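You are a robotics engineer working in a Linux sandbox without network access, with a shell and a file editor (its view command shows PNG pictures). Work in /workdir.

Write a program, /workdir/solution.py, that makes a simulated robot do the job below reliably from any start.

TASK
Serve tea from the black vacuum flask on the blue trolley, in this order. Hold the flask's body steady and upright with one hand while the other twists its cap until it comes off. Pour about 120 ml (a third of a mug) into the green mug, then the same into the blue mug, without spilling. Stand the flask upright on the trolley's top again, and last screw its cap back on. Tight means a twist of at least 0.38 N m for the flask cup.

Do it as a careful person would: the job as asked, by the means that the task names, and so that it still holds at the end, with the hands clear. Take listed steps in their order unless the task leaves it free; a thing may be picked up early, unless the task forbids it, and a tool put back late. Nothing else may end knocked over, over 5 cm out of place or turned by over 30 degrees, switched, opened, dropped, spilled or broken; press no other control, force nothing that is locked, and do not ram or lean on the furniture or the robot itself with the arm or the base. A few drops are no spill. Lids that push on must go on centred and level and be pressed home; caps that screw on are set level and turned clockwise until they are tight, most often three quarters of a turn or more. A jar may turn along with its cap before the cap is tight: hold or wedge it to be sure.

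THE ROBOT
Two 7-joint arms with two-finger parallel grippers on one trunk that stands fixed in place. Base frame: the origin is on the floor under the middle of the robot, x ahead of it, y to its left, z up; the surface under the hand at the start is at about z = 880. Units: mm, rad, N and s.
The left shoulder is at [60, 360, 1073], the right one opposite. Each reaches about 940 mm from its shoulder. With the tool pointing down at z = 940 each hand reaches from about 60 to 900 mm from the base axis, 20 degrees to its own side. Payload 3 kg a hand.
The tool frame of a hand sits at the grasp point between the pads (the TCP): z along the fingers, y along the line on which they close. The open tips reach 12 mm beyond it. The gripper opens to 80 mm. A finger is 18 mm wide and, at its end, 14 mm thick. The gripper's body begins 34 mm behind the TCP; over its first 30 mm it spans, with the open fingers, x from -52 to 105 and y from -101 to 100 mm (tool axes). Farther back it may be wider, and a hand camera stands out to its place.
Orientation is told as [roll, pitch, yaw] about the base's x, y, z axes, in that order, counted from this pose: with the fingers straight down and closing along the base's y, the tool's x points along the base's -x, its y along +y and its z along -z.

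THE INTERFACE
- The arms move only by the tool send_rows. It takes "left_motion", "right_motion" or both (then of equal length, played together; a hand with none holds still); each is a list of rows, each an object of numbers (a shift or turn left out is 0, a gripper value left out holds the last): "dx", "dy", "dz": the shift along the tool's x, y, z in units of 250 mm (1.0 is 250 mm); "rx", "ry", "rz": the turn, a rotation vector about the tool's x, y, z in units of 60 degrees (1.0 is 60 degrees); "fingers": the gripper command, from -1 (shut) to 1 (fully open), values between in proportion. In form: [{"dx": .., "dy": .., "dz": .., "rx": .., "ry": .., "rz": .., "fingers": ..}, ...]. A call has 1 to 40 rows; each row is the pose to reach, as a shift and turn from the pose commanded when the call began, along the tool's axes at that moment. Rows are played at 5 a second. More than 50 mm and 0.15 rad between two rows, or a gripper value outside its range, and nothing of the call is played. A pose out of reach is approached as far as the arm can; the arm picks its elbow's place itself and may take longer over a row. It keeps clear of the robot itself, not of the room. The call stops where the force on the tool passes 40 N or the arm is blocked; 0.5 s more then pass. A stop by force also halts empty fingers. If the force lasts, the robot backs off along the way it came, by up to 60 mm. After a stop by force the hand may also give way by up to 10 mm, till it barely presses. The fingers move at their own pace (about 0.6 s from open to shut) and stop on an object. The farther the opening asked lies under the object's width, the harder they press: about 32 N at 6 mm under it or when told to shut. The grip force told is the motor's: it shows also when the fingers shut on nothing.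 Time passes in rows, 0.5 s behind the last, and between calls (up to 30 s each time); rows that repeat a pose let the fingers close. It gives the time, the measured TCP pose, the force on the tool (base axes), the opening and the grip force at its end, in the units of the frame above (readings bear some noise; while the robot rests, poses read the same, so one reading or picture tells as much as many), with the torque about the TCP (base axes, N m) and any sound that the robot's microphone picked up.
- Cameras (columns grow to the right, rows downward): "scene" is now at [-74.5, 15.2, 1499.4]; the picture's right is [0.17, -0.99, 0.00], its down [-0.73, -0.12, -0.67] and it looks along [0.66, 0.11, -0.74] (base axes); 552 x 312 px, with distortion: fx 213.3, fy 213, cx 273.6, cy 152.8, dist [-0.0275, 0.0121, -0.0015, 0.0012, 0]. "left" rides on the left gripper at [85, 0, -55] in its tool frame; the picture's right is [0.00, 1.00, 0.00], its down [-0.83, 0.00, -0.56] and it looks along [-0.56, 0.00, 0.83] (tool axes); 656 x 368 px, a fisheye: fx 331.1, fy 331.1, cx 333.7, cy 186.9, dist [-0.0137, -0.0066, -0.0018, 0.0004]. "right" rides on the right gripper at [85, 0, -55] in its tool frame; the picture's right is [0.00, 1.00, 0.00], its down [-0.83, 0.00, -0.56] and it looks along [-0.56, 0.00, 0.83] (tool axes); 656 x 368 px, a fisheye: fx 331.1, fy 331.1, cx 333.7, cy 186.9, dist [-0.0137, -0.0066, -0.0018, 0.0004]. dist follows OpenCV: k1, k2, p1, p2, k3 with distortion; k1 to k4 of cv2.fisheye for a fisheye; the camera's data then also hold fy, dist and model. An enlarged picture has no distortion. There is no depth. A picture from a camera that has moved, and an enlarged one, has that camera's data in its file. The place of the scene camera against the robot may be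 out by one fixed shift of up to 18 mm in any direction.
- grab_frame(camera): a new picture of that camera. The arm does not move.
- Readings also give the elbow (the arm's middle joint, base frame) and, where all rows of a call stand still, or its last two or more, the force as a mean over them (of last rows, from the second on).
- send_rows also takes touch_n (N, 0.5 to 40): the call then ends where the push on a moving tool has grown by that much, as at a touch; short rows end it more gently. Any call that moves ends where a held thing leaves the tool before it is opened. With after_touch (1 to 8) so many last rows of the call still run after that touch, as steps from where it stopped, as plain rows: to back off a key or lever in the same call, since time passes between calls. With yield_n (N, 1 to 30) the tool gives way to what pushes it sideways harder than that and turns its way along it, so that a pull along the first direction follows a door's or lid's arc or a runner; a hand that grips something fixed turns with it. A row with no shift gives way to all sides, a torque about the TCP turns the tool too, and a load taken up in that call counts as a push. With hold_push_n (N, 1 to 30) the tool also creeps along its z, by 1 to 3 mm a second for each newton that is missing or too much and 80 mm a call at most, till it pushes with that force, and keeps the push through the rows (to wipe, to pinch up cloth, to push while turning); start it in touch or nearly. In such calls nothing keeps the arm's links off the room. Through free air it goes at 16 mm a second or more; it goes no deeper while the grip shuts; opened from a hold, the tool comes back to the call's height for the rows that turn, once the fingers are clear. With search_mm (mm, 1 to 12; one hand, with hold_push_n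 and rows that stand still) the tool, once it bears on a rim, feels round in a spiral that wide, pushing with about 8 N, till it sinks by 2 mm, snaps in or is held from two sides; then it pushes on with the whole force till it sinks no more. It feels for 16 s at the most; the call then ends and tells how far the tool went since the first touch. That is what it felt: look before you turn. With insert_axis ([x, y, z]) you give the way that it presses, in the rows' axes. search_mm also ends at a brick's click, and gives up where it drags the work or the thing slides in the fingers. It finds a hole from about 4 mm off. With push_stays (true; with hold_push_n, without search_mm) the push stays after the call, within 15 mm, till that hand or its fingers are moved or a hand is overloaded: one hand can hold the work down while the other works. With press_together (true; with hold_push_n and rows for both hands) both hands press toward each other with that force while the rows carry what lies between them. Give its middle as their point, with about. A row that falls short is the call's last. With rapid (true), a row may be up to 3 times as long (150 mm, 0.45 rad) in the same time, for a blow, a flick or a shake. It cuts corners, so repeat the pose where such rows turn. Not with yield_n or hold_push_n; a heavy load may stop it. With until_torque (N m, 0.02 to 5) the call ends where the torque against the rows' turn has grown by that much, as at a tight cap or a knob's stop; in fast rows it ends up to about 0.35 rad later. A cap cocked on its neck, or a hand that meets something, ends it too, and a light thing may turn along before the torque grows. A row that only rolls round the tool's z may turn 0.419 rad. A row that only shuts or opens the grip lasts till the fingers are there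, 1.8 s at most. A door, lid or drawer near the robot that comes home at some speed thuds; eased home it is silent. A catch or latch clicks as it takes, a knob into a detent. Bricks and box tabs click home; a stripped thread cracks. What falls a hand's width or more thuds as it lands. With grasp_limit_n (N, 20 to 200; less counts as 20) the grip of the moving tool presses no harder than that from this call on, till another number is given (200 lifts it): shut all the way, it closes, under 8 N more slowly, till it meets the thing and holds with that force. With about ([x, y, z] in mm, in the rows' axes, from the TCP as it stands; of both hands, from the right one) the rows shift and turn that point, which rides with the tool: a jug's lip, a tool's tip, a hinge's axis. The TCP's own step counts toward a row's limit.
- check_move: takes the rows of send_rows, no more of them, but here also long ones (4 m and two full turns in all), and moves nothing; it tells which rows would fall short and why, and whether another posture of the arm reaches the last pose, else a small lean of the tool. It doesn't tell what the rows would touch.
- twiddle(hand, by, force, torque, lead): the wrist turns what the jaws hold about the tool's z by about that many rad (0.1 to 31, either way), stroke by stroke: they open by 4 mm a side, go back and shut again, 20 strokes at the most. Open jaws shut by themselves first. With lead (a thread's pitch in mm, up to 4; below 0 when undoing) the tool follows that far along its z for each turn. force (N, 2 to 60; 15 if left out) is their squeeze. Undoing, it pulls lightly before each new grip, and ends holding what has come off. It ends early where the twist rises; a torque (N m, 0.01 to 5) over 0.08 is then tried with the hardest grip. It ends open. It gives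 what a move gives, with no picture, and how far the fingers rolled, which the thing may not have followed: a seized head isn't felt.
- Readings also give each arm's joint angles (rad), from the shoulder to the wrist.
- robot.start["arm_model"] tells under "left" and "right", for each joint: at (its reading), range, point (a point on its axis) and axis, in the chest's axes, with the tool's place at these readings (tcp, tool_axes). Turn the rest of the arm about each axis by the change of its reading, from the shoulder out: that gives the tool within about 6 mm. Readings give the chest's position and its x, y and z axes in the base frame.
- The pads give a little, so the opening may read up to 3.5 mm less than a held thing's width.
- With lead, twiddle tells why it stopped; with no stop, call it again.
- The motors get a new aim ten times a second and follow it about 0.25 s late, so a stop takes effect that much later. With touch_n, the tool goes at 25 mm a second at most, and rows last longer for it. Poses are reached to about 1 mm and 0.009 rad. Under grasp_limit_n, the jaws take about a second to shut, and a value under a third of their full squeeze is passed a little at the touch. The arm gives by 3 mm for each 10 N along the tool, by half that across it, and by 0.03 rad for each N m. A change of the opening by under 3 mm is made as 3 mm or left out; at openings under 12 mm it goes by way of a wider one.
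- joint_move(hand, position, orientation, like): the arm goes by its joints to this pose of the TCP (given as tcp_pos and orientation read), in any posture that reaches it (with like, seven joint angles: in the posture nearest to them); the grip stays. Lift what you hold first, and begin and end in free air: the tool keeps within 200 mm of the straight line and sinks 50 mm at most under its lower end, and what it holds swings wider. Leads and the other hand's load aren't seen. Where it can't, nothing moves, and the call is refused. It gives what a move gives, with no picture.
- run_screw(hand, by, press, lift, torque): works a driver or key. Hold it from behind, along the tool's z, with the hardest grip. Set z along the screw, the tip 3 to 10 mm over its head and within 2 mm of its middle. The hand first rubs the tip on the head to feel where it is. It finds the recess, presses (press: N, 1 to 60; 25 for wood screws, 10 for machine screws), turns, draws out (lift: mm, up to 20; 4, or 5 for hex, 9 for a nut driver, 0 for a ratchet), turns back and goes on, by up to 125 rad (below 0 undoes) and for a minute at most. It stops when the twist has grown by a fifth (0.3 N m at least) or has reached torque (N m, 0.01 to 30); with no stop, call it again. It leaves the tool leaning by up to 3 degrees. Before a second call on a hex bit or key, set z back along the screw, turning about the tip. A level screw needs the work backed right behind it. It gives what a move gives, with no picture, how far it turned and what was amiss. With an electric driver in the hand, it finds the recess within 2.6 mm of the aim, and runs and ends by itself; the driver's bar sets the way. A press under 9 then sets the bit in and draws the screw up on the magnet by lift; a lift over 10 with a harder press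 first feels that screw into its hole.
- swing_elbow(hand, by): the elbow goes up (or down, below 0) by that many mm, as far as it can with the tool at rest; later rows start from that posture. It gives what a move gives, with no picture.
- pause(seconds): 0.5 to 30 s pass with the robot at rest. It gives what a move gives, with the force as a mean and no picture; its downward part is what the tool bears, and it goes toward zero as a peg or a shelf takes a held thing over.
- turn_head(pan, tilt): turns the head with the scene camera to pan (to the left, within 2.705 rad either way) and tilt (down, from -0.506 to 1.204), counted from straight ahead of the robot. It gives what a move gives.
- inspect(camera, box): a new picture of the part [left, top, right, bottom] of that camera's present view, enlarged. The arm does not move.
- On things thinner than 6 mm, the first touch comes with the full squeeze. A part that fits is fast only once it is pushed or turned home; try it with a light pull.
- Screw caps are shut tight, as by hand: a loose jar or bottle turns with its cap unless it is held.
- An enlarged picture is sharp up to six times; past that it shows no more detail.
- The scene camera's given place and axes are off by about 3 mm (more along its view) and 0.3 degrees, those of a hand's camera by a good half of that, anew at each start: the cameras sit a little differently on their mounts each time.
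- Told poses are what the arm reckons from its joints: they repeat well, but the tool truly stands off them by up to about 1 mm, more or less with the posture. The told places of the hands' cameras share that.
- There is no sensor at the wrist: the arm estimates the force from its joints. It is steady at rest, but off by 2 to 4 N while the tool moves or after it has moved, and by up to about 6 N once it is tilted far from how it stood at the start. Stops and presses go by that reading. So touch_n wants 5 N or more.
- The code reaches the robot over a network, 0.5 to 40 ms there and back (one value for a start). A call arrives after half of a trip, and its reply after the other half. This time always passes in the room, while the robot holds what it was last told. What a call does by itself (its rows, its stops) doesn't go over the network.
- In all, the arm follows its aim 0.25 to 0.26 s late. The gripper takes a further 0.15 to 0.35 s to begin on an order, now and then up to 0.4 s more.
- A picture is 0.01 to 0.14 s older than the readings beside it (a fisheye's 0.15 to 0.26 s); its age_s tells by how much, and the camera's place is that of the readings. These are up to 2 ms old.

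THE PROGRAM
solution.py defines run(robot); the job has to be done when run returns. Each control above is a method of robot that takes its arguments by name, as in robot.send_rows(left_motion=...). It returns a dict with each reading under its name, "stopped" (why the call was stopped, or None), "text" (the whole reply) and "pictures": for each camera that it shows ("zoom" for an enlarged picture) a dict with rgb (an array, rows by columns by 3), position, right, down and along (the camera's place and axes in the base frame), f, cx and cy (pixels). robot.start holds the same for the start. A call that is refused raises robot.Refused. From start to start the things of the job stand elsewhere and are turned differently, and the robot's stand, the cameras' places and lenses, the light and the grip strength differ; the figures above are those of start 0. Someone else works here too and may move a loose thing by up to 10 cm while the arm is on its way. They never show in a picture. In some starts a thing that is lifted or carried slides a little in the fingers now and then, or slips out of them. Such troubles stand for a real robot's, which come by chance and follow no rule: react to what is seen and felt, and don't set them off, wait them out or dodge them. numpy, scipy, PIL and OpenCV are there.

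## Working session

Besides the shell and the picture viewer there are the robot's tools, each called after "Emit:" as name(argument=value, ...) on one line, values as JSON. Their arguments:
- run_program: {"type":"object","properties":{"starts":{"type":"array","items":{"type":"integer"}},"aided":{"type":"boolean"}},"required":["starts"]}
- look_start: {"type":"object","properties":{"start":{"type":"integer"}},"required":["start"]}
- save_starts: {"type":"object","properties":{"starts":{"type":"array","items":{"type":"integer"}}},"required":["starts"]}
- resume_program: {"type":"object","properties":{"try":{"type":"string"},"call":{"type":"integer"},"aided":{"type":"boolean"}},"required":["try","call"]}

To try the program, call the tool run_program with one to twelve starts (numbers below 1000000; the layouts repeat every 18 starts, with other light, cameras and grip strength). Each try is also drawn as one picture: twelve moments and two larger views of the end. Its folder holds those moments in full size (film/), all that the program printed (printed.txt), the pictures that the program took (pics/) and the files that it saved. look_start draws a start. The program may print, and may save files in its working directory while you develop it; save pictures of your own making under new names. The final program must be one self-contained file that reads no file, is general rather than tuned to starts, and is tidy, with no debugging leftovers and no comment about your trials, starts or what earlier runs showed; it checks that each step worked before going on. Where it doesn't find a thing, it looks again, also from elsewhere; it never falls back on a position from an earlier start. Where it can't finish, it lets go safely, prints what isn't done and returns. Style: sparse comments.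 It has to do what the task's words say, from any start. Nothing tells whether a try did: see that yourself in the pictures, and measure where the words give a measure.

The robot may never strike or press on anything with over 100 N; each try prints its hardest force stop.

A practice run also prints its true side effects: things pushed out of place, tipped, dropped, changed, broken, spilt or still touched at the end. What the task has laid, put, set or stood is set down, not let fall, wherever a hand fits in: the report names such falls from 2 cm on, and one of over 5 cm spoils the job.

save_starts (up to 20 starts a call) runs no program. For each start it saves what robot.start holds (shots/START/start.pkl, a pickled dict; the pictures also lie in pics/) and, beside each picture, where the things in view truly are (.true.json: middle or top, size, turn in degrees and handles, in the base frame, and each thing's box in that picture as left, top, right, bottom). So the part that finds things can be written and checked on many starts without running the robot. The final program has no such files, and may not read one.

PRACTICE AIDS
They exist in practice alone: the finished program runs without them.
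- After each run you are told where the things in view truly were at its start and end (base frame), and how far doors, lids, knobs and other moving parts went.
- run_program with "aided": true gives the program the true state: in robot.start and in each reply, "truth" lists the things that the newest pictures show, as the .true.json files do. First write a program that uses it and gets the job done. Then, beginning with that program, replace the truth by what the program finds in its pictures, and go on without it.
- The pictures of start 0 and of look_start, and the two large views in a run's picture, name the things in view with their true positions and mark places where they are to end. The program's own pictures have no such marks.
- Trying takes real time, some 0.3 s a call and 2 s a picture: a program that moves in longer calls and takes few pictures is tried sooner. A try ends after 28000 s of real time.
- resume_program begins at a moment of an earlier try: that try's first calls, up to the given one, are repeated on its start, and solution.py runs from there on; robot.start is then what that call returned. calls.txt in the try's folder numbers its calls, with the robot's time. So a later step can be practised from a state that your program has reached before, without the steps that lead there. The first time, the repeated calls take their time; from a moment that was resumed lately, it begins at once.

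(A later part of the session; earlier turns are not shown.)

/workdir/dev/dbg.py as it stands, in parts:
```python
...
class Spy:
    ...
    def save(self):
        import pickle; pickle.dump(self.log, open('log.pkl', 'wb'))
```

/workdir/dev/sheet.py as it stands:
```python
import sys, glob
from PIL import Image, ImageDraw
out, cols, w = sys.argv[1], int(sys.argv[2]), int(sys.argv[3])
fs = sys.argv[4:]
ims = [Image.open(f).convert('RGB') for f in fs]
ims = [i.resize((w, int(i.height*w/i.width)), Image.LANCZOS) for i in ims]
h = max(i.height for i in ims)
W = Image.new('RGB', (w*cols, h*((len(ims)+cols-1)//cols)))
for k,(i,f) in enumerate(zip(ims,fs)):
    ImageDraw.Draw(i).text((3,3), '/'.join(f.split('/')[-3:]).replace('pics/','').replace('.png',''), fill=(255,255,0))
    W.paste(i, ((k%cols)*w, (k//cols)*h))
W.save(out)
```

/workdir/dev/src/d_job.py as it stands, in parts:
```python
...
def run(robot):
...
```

View /tmp/m117.png

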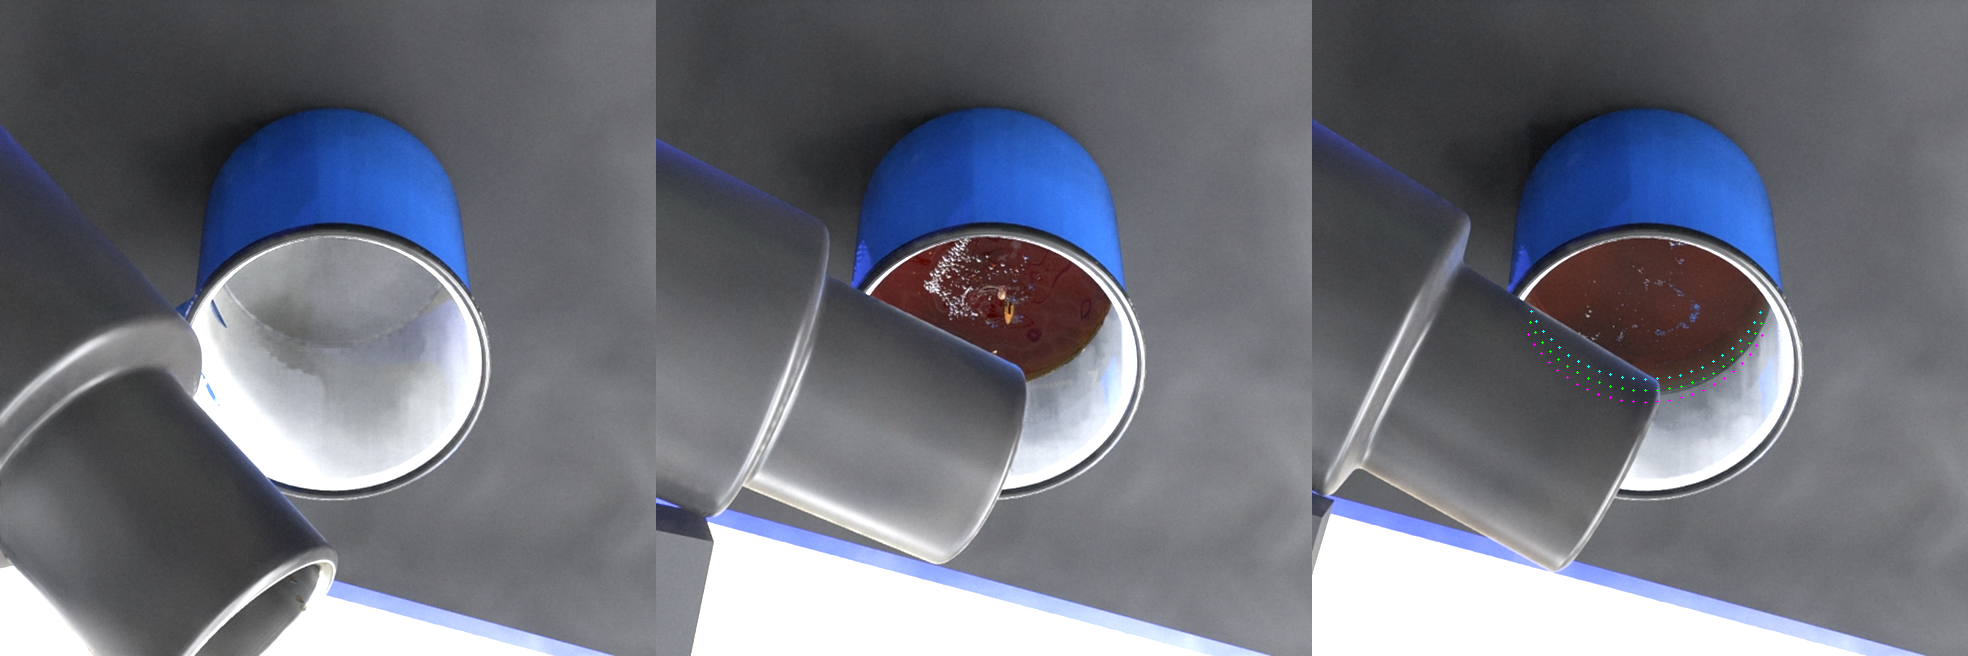

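View /tmp/ends2.png

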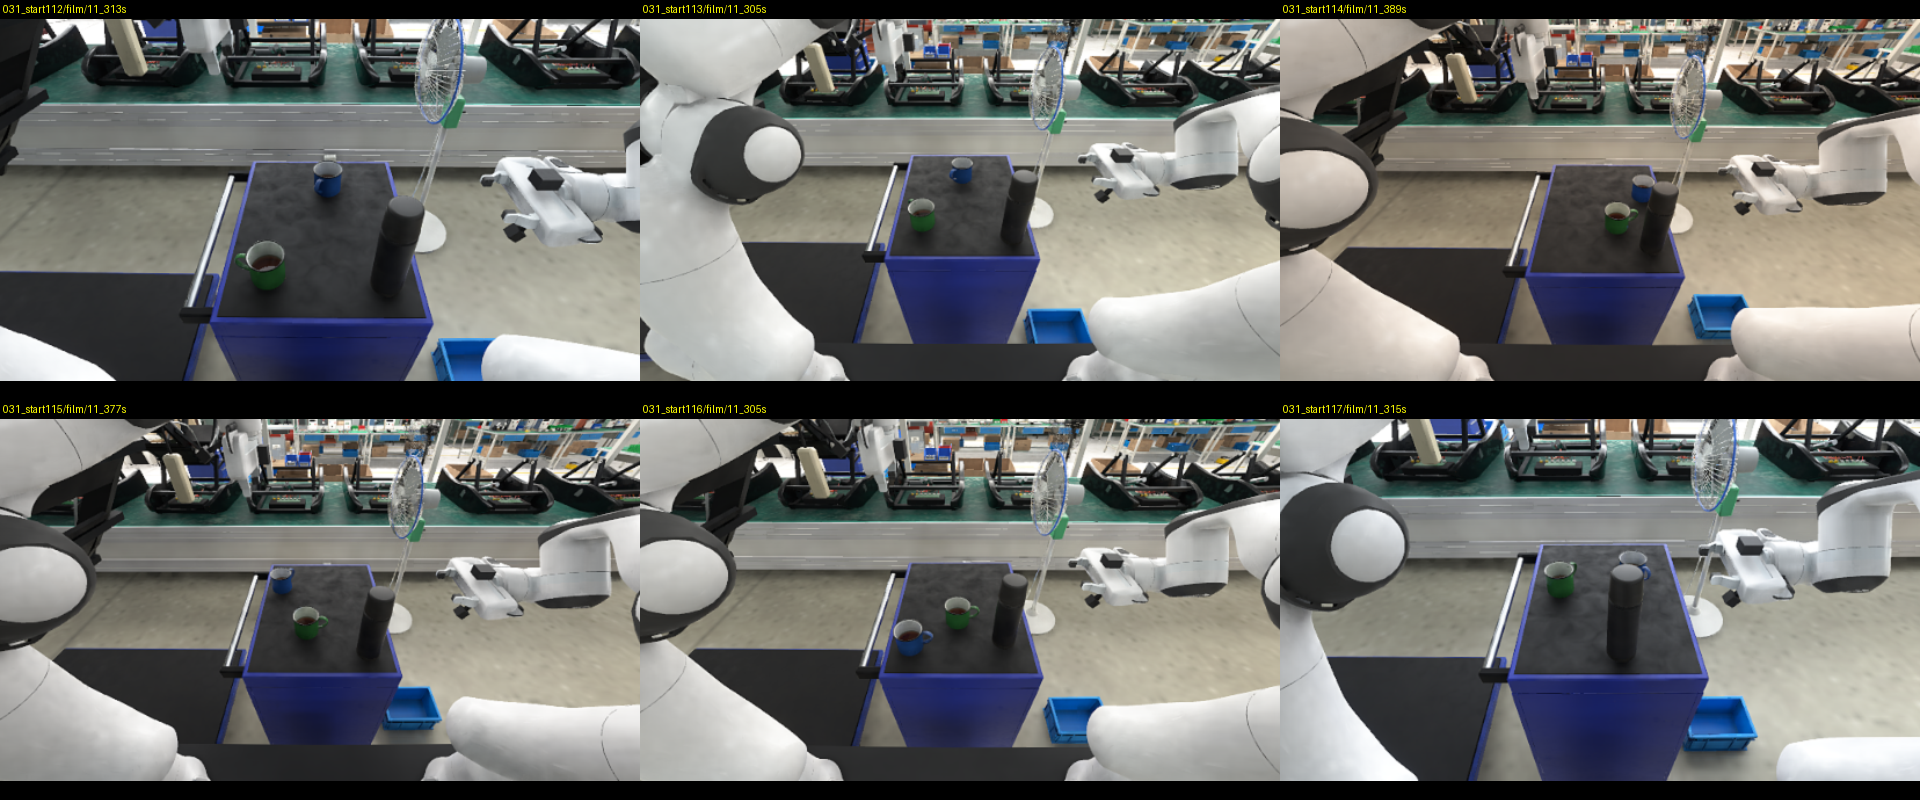

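```bash
cd /workdir && python3 - <<'EOF'
import os, glob
for d in sorted(glob.glob('runs/03[01]_start*')):
    calls = [l.split() for l in open(d + '/calls.txt') if l.strip()]
    pics = [f for f in sorted(os.listdir(d + '/pics')) if f.endswith('.png') and not f.startswith('000')]
    takers = [(i, c) for i, c in enumerate(calls) if c[-1] in ('grab_frame', 'inspect')]
    assert len(takers) == len(pics), (d, len(takers), len(pics))
    seq, out, z = [], '', 0
    for (i, c), f in zip(takers, pics):
        kind = f.split('_')[1][:-4]
        if kind == 'zoom': out += 'z'
        elif calls[i - 1][-1] == 'pause' and not (kind == 'right' and calls[i + 1][-1] == 'inspect'): out += kind[0].upper()
    import re
    print(d[5:], len(calls), re.sub('z{8,}', '<pour>', out).replace('z', ''))
EOF
grep -n -i -E "truth|open\(|pickle|\.save\(|imwrite|start [0-9]|trial|debug" solution.py; md5sum solution.py runs/03[01]_start*/solution.py | cut -c1-32 | sort | uniq -c
```

```text
030_start100 429 SLLSLRRRLLRLLLLL<pour>LLL<pour>LLRLLR
030_start101 428 SLLSLRRRLLLLL<pour>LLL<pour>LLRLLR
030_start102 464 SLLSLRRRLLLLL<pour>LLL<pour>LLRLLR
030_start103 427 SLLSLRRRLLLLL<pour>LLL<pour>LLRLLR
030_start104 386 SLLSLRRRLLLLL<pour>LLL<pour>LLRLLR
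030_start105 383 SLLSLRRRLLLLL<pour>LLL<pour>LLRLLR
030_start106 444 SLLSLRRRLLRLLLLL<pour>LLL<pour>LLRLLR
030_start107 470 SLLSLRRRLLLLL<pour>LLL<pour>LLRLLR
030_start108 449 SLLSLRRRLLRLLLLL<pour>LLL<pour>LLRLLR
030_start109 406 SLLSLRRRLLLLL<pour>LLL<pour>LLRLLR
030_start110 459 SLLSLRRRLLLLLL<pour>LLL<pour>LLRLLR
030_start111 428 SLLSLRRRLLLLLL<pour>LLL<pour>LLRLLR
031_start112 406 SLLSLRRRLLLLL<pour>LLL<pour>LLRLLR
031_start113 405 SLLSLRRRLLLLL<pour>LLL<pour>LLRLLR
031_start114 419 SLLSLRRRLLLLLL<pour>LLL<pour>LLRLLLLLLR
031_start115 475 SLLSLRRRLLRLLLLL<pour>LLL<pour>LLRLLR
031_start116 379 SLLSLRRRLLLLL<pour>LLL<pour>LLRLLR
031_start117 412 SLLSLRRRLLLLL<pour>LLL<pour>LLRLLR
     19 1060a000ba4b1d5afe9da4059d176294
```

```bash
cd /workdir && python3 - <<'EOF'
import os, subprocess
sel = []
for d, part in (('runs/030_start110', slice(3, 9)), ('runs/030_start111', slice(3, 9)), ('runs/031_start114', slice(3, 9)), ('runs/031_start114', slice(-6, None))):
    fs = [f for f in sorted(os.listdir(d + '/pics')) if f.endswith('_left.png') and not f.startswith('000')]
    sel += [f'{d}/pics/{f}' for f in fs[part]]
print(sel)
subprocess.run(['python3', 'dev/sheet.py', '/tmp/extra.png', '4', '500', *sel])
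EOF
```

```text
['runs/030_start110/pics/063_left.png', 'runs/030_start110/pics/076_left.png', 'runs/030_start110/pics/081_left.png', 'runs/030_start110/pics/085_left.png', 'runs/030_start110/pics/127_left.png', 'runs/030_start110/pics/146_left.png', 'runs/030_start111/pics/063_left.png', 'runs/030_start111/pics/071_left.png', 'runs/030_start111/pics/084_left.png', 'runs/030_start111/pics/088_left.png', 'runs/030_start111/pics/118_left.png', 'runs/030_start111/pics/138_left.png', 'runs/031_start114/pics/058_left.png', 'runs/031_start114/pics/070_left.png', 'runs/031_start114/pics/075_left.png', 'runs/031_start114/pics/079_left.png', 'runs/031_start114/pics/097_left.png', 'runs/031_start114/pics/117_left.png', 'runs/031_start114/pics/380_left.png', 'runs/031_start114/pics/385_left.png', 'runs/031_start114/pics/401_left.png', 'runs/031_start114/pics/411_left.png', 'runs/031_start114/pics/421_left.png', 'runs/031_start114/pics/428_left.png']
```

View /tmp/extra.png

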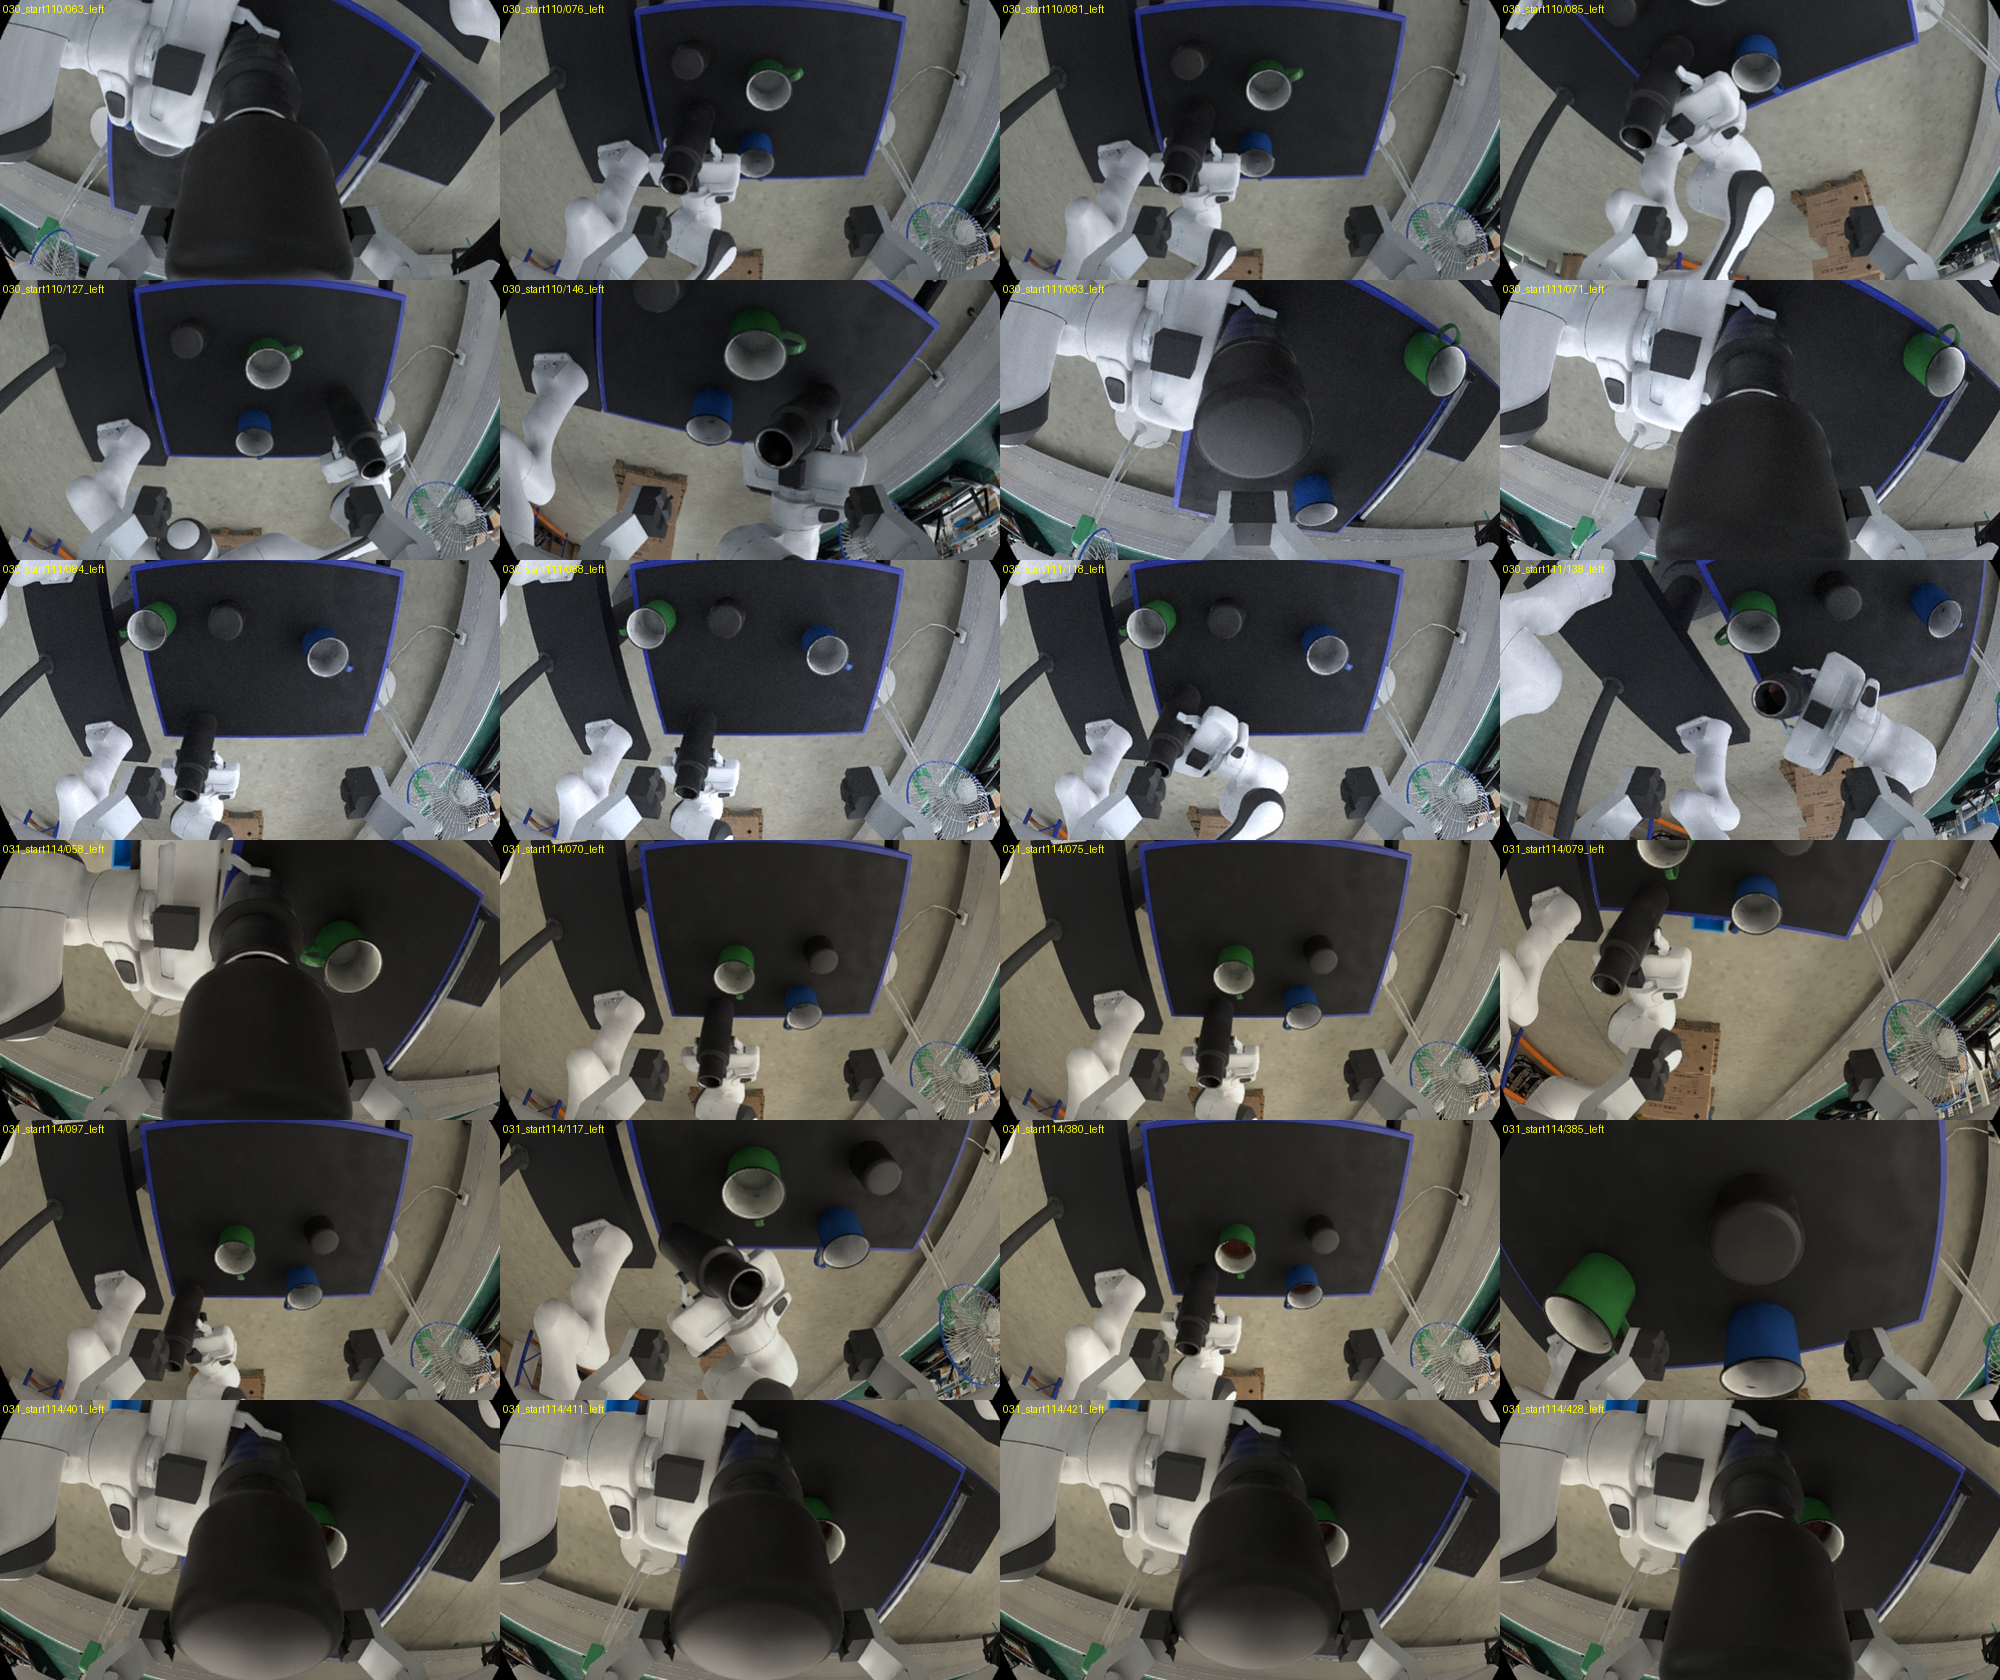

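```bash
cd /workdir && sed -n '335,419p' runs/031_start114/calls.txt | awk '{printf "%s %s %s | ", $1,$2,$4} NR%5==0{print ""}'; echo; ls runs/031_start114/pics | tail -24 | tr '\n' ' '; ls runs/031_start114/film; cat dev/build.sh dev/mk.sh; ls dev/src; cat dev/lg.py
```

```text
335 216.8 send_rows | 336 217.8 pause | 337 217.8 grab_frame | 338 217.9 inspect | 339 218.6 grab_frame | 
340 219.4 send_rows | 341 221.1 send_rows | 342 222.0 send_rows | 343 223.1 send_rows | 344 224.1 pause | 
345 224.2 grab_frame | 346 226.4 send_rows | 347 227.7 send_rows | 348 228.5 send_rows | 349 229.5 pause | 
350 229.5 grab_frame | 351 229.6 inspect | 352 232.1 send_rows | 353 233.8 send_rows | 354 234.8 pause | 
355 234.8 grab_frame | 356 234.9 inspect | 357 237.0 send_rows | 358 239.9 send_rows | 359 241.7 send_rows | 
360 249.9 send_rows | 361 250.6 send_rows | 362 252.6 send_rows | 363 253.4 send_rows | 364 254.9 send_rows | 
365 274.6 send_rows | 366 276.5 send_rows | 367 277.5 pause | 368 277.6 grab_frame | 369 279.5 send_rows | 
370 280.2 send_rows | 371 282.1 send_rows | 372 282.9 send_rows | 373 284.4 send_rows | 374 290.3 send_rows | 
375 292.3 send_rows | 376 293.3 pause | 377 293.3 grab_frame | 378 295.2 send_rows | 379 295.9 send_rows | 
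380 298.1 send_rows | 381 298.8 send_rows | 382 302.5 send_rows | 383 319.6 send_rows | 384 321.6 send_rows | 
385 322.6 pause | 386 322.6 grab_frame | 387 325.7 send_rows | 388 326.8 send_rows | 389 328.7 send_rows | 
390 330.6 send_rows | 391 333.1 send_rows | 392 334.1 pause | 393 334.1 grab_frame | 394 336.2 send_rows | 
395 336.9 send_rows | 396 339.0 send_rows | 397 339.7 send_rows | 398 344.7 send_rows | 399 346.0 send_rows | 
400 346.7 send_rows | 401 348.6 send_rows | 402 361.3 send_rows | 403 363.0 send_rows | 404 365.8 send_rows | 
405 366.5 send_rows | 406 368.1 send_rows | 407 372.8 send_rows | 408 373.7 send_rows | 409 374.6 send_rows | 
410 375.5 send_rows | 411 376.9 send_rows | 412 378.2 send_rows | 413 379.3 send_rows | 414 381.8 send_rows | 
415 383.0 send_rows | 416 385.7 send_rows | 417 386.7 pause | 418 386.7 grab_frame | 419 388.6 send_rows | 

367_zoom.json 367_zoom.png 368_right.json 368_right.png 375_right.json 375_right.png 380_left.json 380_left.png 381_zoom.json 381_zoom.png 385_left.json 385_left.png 386_zoom.json 386_zoom.png 401_left.json 401_left.png 411_left.json 411_left.png 421_left.json 421_left.png 428_left.json 428_left.png 456_right.json 456_right.png 00_0s.png
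01_16s.png
02_34s.png
03_60s.png
04_86s.png
05_110s.png
06_130s.png
07_161s.png
08_202s.png
09_250s.png
10_320s.png
11_389s.png
#!/bin/sh
cd /workdir/dev/src
if [ "$1" = dev ]; then cat a_*.py b_*.py c_*.py d_*.py z_*.py > ../../solution.py; else cat a_*.py b_*.py c_*.py d_*.py > ../../solution.py; fi
cd /workdir; python3 -m pyflakes solution.py 2>/dev/null; python3 -c "import ast; ast.parse(open('solution.py').read())"; wc -l solution.py; awk 'length > 120 {print FILENAME": "FNR" "length}' dev/src/[a-d]_*.py
#!/bin/sh
# mk.sh test.py : library + spy + a test's run()
cd /workdir/dev/src
cat a_*.py b_*.py c_*.py d_*.py > ../../solution.py
cat ../$1 >> ../../solution.py
cat z_*.py >> ../../solution.py
a_geo.py
b_vis.py
c_plan.py
d_job.py
z_spy.py
import pickle, sys, numpy as np
np.set_printoptions(precision=2, suppress=True, linewidth=220)
L = pickle.load(open(sys.argv[1] + '/log.pkl', 'rb'))
a, b = int(sys.argv[2]), int(sys.argv[3]); hands = sys.argv[4:] or ['left', 'right']
for r in L:
    if a <= r['n'] <= b and r['call'] not in ('inspect', 'grab_frame'):
        s = f"#{r['n']} {r['call'][:5]} t={r['t']}"
        for h in hands:
            s += f" {h[0].upper()} {np.array(r[h+'_tcp_pos'])} F{np.array(r.get(h+'_mean force', r[h+'_wrist_force']))} o{r[h+'_opening']} q{np.array(r[h+'_joint angles'])}"
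        s += ' ' + ' '.join(f"{t['name'][:5]}{[int(x) for x in t['centre']]}t{t.get('tilt')}" for t in r.get('truth') or [] if 'flask' in t['name'])
        print(s, (r['stopped'] or '')[:60])
```

```bash
cd /workdir && python3 - <<'EOF'
from PIL import Image
import numpy as np
W=Image.new('RGB',(1968,736))
for k,n in enumerate(('058','385','401','411','421','428')):
    a=np.array(Image.open(f'runs/031_start114/pics/{n}_left.png').convert('RGB')).astype(float)
    W.paste(Image.fromarray((255*(a/255)**0.55).astype(np.uint8)),(656*(k%3),368*(k//3)))
W.save('/tmp/c114.png')
EOF
cat dev/src/[e-z]*.py 2>/dev/null | head -80
```

```text
# ---- development wrapper
import pickle as _pickle, traceback as _tb
np.set_printoptions(precision=2, suppress=True, linewidth=200)
_out = open('dev.txt', 'w')
def _say(*a): print(*a, file=_out); _out.flush()
class Spy:
    def __init__(self, robot):
        self.r = robot; self.start = robot.start; self.Refused = robot.Refused
        self.n = 0; self.last = {}; self.rel = {}; self.log = []; self.t = 0
        self.note('start', robot.start, {})
    def __getattr__(self, name):
        def f(**a):
            r = getattr(self.r, name)(**a); self.n += 1
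            self.note(name, r, a)
            return r
        return f
    def note(self, name, r, a):
        if r.get('stopped'): _say(f'      #{self.n} {name} t={r.get("t")} STOP', r['stopped'][:120])
        for l in r['text'].split('\n'):
            if not l.startswith(('left','right','chest','head','t:','stopped','truth','hardest','stops so')) and l.strip() and name not in ('grab_frame', 'inspect', 'start'): _say(f'      #{self.n} TEXT', l[:200])
        if 'left_tcp_pos' not in r: return
        self.t = r['t']
        self.log.append({k: v for k, v in r.items() if k not in ('pictures', 'text', 'arm_model')} | {'n': self.n, 'call': name, 'args': a})
        T = r.get('truth') or []
        ms = [t for t in T if t['name'] == 'enamel mug']
        for t in T:
            if 'centre' not in t: continue
            key = t['name']
            if key == 'enamel mug':
                if len(ms) != 2: continue
                key += str(ms.index(t))
            c = np.array(t['centre'])
            hand = {'vacuum flask': 'right', 'flask cup': 'left'}.get(key)
            if hand and r[hand + '_gripper_force'] > 5 and 55 < r[hand + '_opening'] < 76:
                R = Rotation.from_euler('xyz', r[hand + '_orientation']).as_matrix() @ HOME_AXES; rel = R.T @ (c - r[hand + '_tcp_pos'])
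                if key not in self.rel or np.linalg.norm(rel - self.rel[key]) > 2.5:
                    _say(f'      #{self.n} t={r["t"]} HELD {key} {rel} tilt {t.get("tilt")} at {c} open {r[hand + "_opening"]} force {r[hand + "_gripper_force"]}'); self.rel[key] = rel
                self.last[key] = c
            else:
                self.rel.pop(key, None)
                if key not in self.last or np.linalg.norm(c - self.last[key]) > 4:
                    _say(f'      #{self.n} t={r["t"]} {"MOVED" if key in self.last else "AT"} {key} {self.last.get(key)} -> {c} yaw {t.get("yaw")} tilt {t.get("tilt")}; L {r["left_tcp_pos"]} R {r["right_tcp_pos"]}'); self.last[key] = c
_spy = [None]
def _fmt(v):
    if isinstance(v, (float, np.floating)): return f'{v:.2f}'
    if isinstance(v, (tuple, list)): return '(' + ', '.join(map(_fmt, v[:4])) + ')'
    if isinstance(v, dict): return '{' + ', '.join(f'{k}: {_fmt(x)}' for k, x in v.items()) + '}'
    if isinstance(v, Pour): return f'Pour{np.degrees([v.bearing, v.hand_side])}'
    if isinstance(v, np.ndarray) and v.ndim > 1: return '..'
    return str(v)
def _wrap(f, name, enter=False):
    def g(*a, **k):
        if enter: _say(f'#{_spy[0].n} t={_spy[0].t} > {name}')
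        try: r = f(*a, **k)
        except Exception as e:
            if enter: _say(f'#{_spy[0].n} ! {name} {e!r}')
            raise
        if name == 'flask_slide' and (r is None or abs(r) <= 6): return r
        if not enter or r is not None: _say(f'   #{_spy[0].n} t={_spy[0].t} {name} = {_fmt(r)}')
        return r
    return g
for _n in ('mount_shift', 'trolley_in', 'mugs_in', 'flask_from_above', 'flask_ahead', 'flask_slide', 'cap_hangs_low', 'plan_grasp', 'plan_stand', 'plan_pour', 'plan_view', 'cap_in', 'plan_cap_place'):
    globals()[_n] = _wrap(globals()[_n], _n)
_ci = cap_in; _fc = fit_cap; _fits = []
def fit_cap(*a):
    r = _fc(*a); _fits.append(r[0]); return r
def cap_in(pic, guess, top):
    g = _fits[-1:]; _fits.clear(); r = _ci(pic, guess, top); _say('      guess', guess, np.array(g), 'scores', np.array(_fits[1::2])); _fits.clear(); return r
_fh = flask_in_hand; _fl = [None]
def flask_in_hand(pic, tool, play):
    r = _fh(pic, tool, play); v = None if r is None else np.r_[r[0], 60*r[1]]
    if v is None or _fl[0] is None or np.abs(v - _fl[0]).max() > 1.5: _say(f'   #{_spy[0].n} t={_spy[0].t} flask_in_hand = {_fmt(r)}'); _fl[0] = v
    return r
_ts = stream_step
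def stream_step(amount, rate, last):
    s = _ts(amount, rate, last); R = Rotation.from_euler('xyz', _spy[0].log[-1]['right_orientation']).as_matrix() @ HOME_AXES
    _say(f'   #{_spy[0].n} t={_spy[0].t} tilt {np.degrees(np.arccos(-R[2, 0])):.1f} ml {amount:.0f} rate {rate:.0f} step {s:.2f}'); return s
for _n in ('find_trolley', 'take_flask', 'reach_for_flask', 'close_on_flask', 'carry', 'put_down', 'stand_nearby', 'stand_flask', 'twist_off', 'seat_cap', 'twist_on', 'fill', 'pour_portion', 'let_run', 'clear_left', 'clear_right', 'lower_cap', 'fetch_cap', 'find_cap', 'pick_cap', 'tip_cap', 'azimuth_for_cap', 'make_room', 'lift_off_neck', 'cap_from_neck', 'lift_cap', 'grip_on_neck'):
```

View /tmp/c114.png

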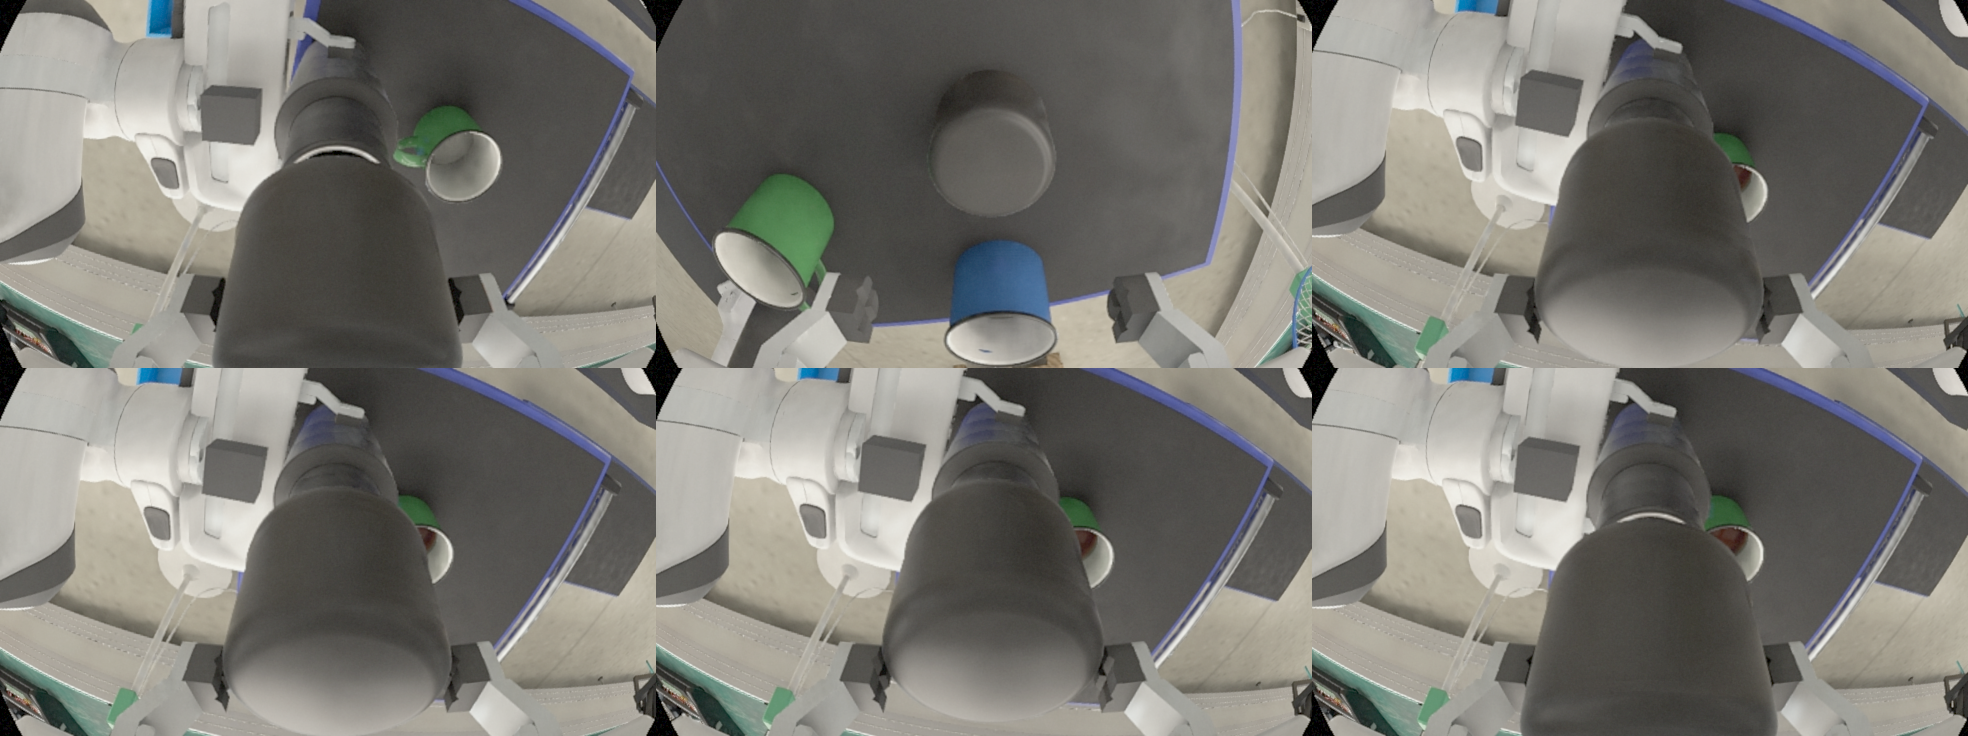

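```bash
cd /workdir && cp solution.py dev/final_v5.py && tail -12 dev/src/z_spy.py | cut -c1-260; ls -lt dev/*.py | head -20; cat dev/e13.py; cat dev/r4.py
```

```text
    setattr(TeaService, _n, _wrap(getattr(TeaService, _n), _n, True))
_fm = TeaService.take_flask
def _take(self):
    _say('top', self.trolley.top); return _fm(self)
TeaService.take_flask = _take
_run = run
def run(robot):
    _spy[0] = spy = Spy(robot)
    try: _run(spy)
    except Exception:
        _say(_tb.format_exc()); raise
    finally: _pickle.dump(spy.log, open('log.pkl', 'wb'))
-rw-r--r-- 1 agent agent 73960 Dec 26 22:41 dev/final_v5.py
-rw-r--r-- 1 agent agent  1230 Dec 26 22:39 dev/t74.py
-rw-r--r-- 1 agent agent  3455 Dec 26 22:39 dev/t73.py
-rw-r--r-- 1 agent agent   407 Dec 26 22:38 dev/t72.py
-rw-r--r-- 1 agent agent  1051 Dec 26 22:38 dev/t71.py
-rw-r--r-- 1 agent agent   657 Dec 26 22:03 dev/t70.py
-rw-r--r-- 1 agent agent  1845 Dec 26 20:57 dev/t68.py
-rw-r--r-- 1 agent agent  1770 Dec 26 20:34 dev/t67.py
-rw-r--r-- 1 agent agent   828 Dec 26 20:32 dev/t66.py
-rw-r--r-- 1 agent agent   351 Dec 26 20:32 dev/t65.py
-rw-r--r-- 1 agent agent  1301 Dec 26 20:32 dev/t60.py
-rw-r--r-- 1 agent agent  1152 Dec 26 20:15 dev/e13.py
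-rw-r--r-- 1 agent agent  1867 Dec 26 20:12 dev/t64.py
-rw-r--r-- 1 agent agent  1900 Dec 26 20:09 dev/t63.py
-rw-r--r-- 1 agent agent  1833 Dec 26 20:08 dev/t62.py
-rw-r--r-- 1 agent agent   779 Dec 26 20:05 dev/t61.py
-rw-r--r-- 1 agent agent  1105 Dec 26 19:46 dev/e12.py
-rw-r--r-- 1 agent agent  5094 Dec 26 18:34 dev/p5.py
-rw-r--r-- 1 agent agent 15993 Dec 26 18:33 dev/p4.py
-rw-r--r-- 1 agent agent  3911 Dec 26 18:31 dev/t55.py


def run(robot):
    mode = int(round(sum(robot.start["left_tcp_pos"]) * 10)) % 3
    print('mode', mode, ['drop on neck after lifting', 'drop on neck when fetching', 'drop low'][mode])
    job = TeaService(robot)
    real, fired = job.carry_cap, []
    def carry_cap(way):
        outward = way[-1][0][2] < job.trolley.top + 100
        if not fired and mode == 0 and outward:
            fired.append(1); job.grip("left", False); job.grip("left", True)
        if not fired and mode == 1 and not outward:
            fired.append(1); real(way); job.grip("left", False); job.grip("left", True); return False
        if not fired and mode == 2 and outward:
            fired.append(1)
            low = [k for k, p in enumerate(way) if p[0][2] < job.trolley.top + 150][0]
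            real(way[:low + 1]); job.grip("left", False); job.grip("left", True)
            return real(way[low:])
        return real(way)
    job.carry_cap = carry_cap
    for action in (job.open_flask, job.close_flask, job.clear_left, job.clear_right):
        try:
            action()
        except Unfinished as why:
            print(action.__name__, 'Unfinished', why)
def run(robot):
    job = TeaService(robot)
    job.find_trolley()
    c = job.trolley.centre
    job.go("left", (np.r_[c + [-150, 100], 1130], job.pose("left")[1]))
    for pan, tilt in ((0.7, 0.15),):
        robot.turn_head(pan=pan, tilt=tilt); pic = job.look("scene")
    for xy, z, az in (([-250, -250], 1250, 75), ([100, -200], 1250, 100), ([-50, -150], 1500, 90)):
        try:
            job.call("joint_move", hand="right", position=[*(c + xy), z], orientation=[0, -np.pi / 2, np.radians(az)], like=list(SIDE_POSTURE))
            job.look("right")
        except robot.Refused as e: print(e)
```

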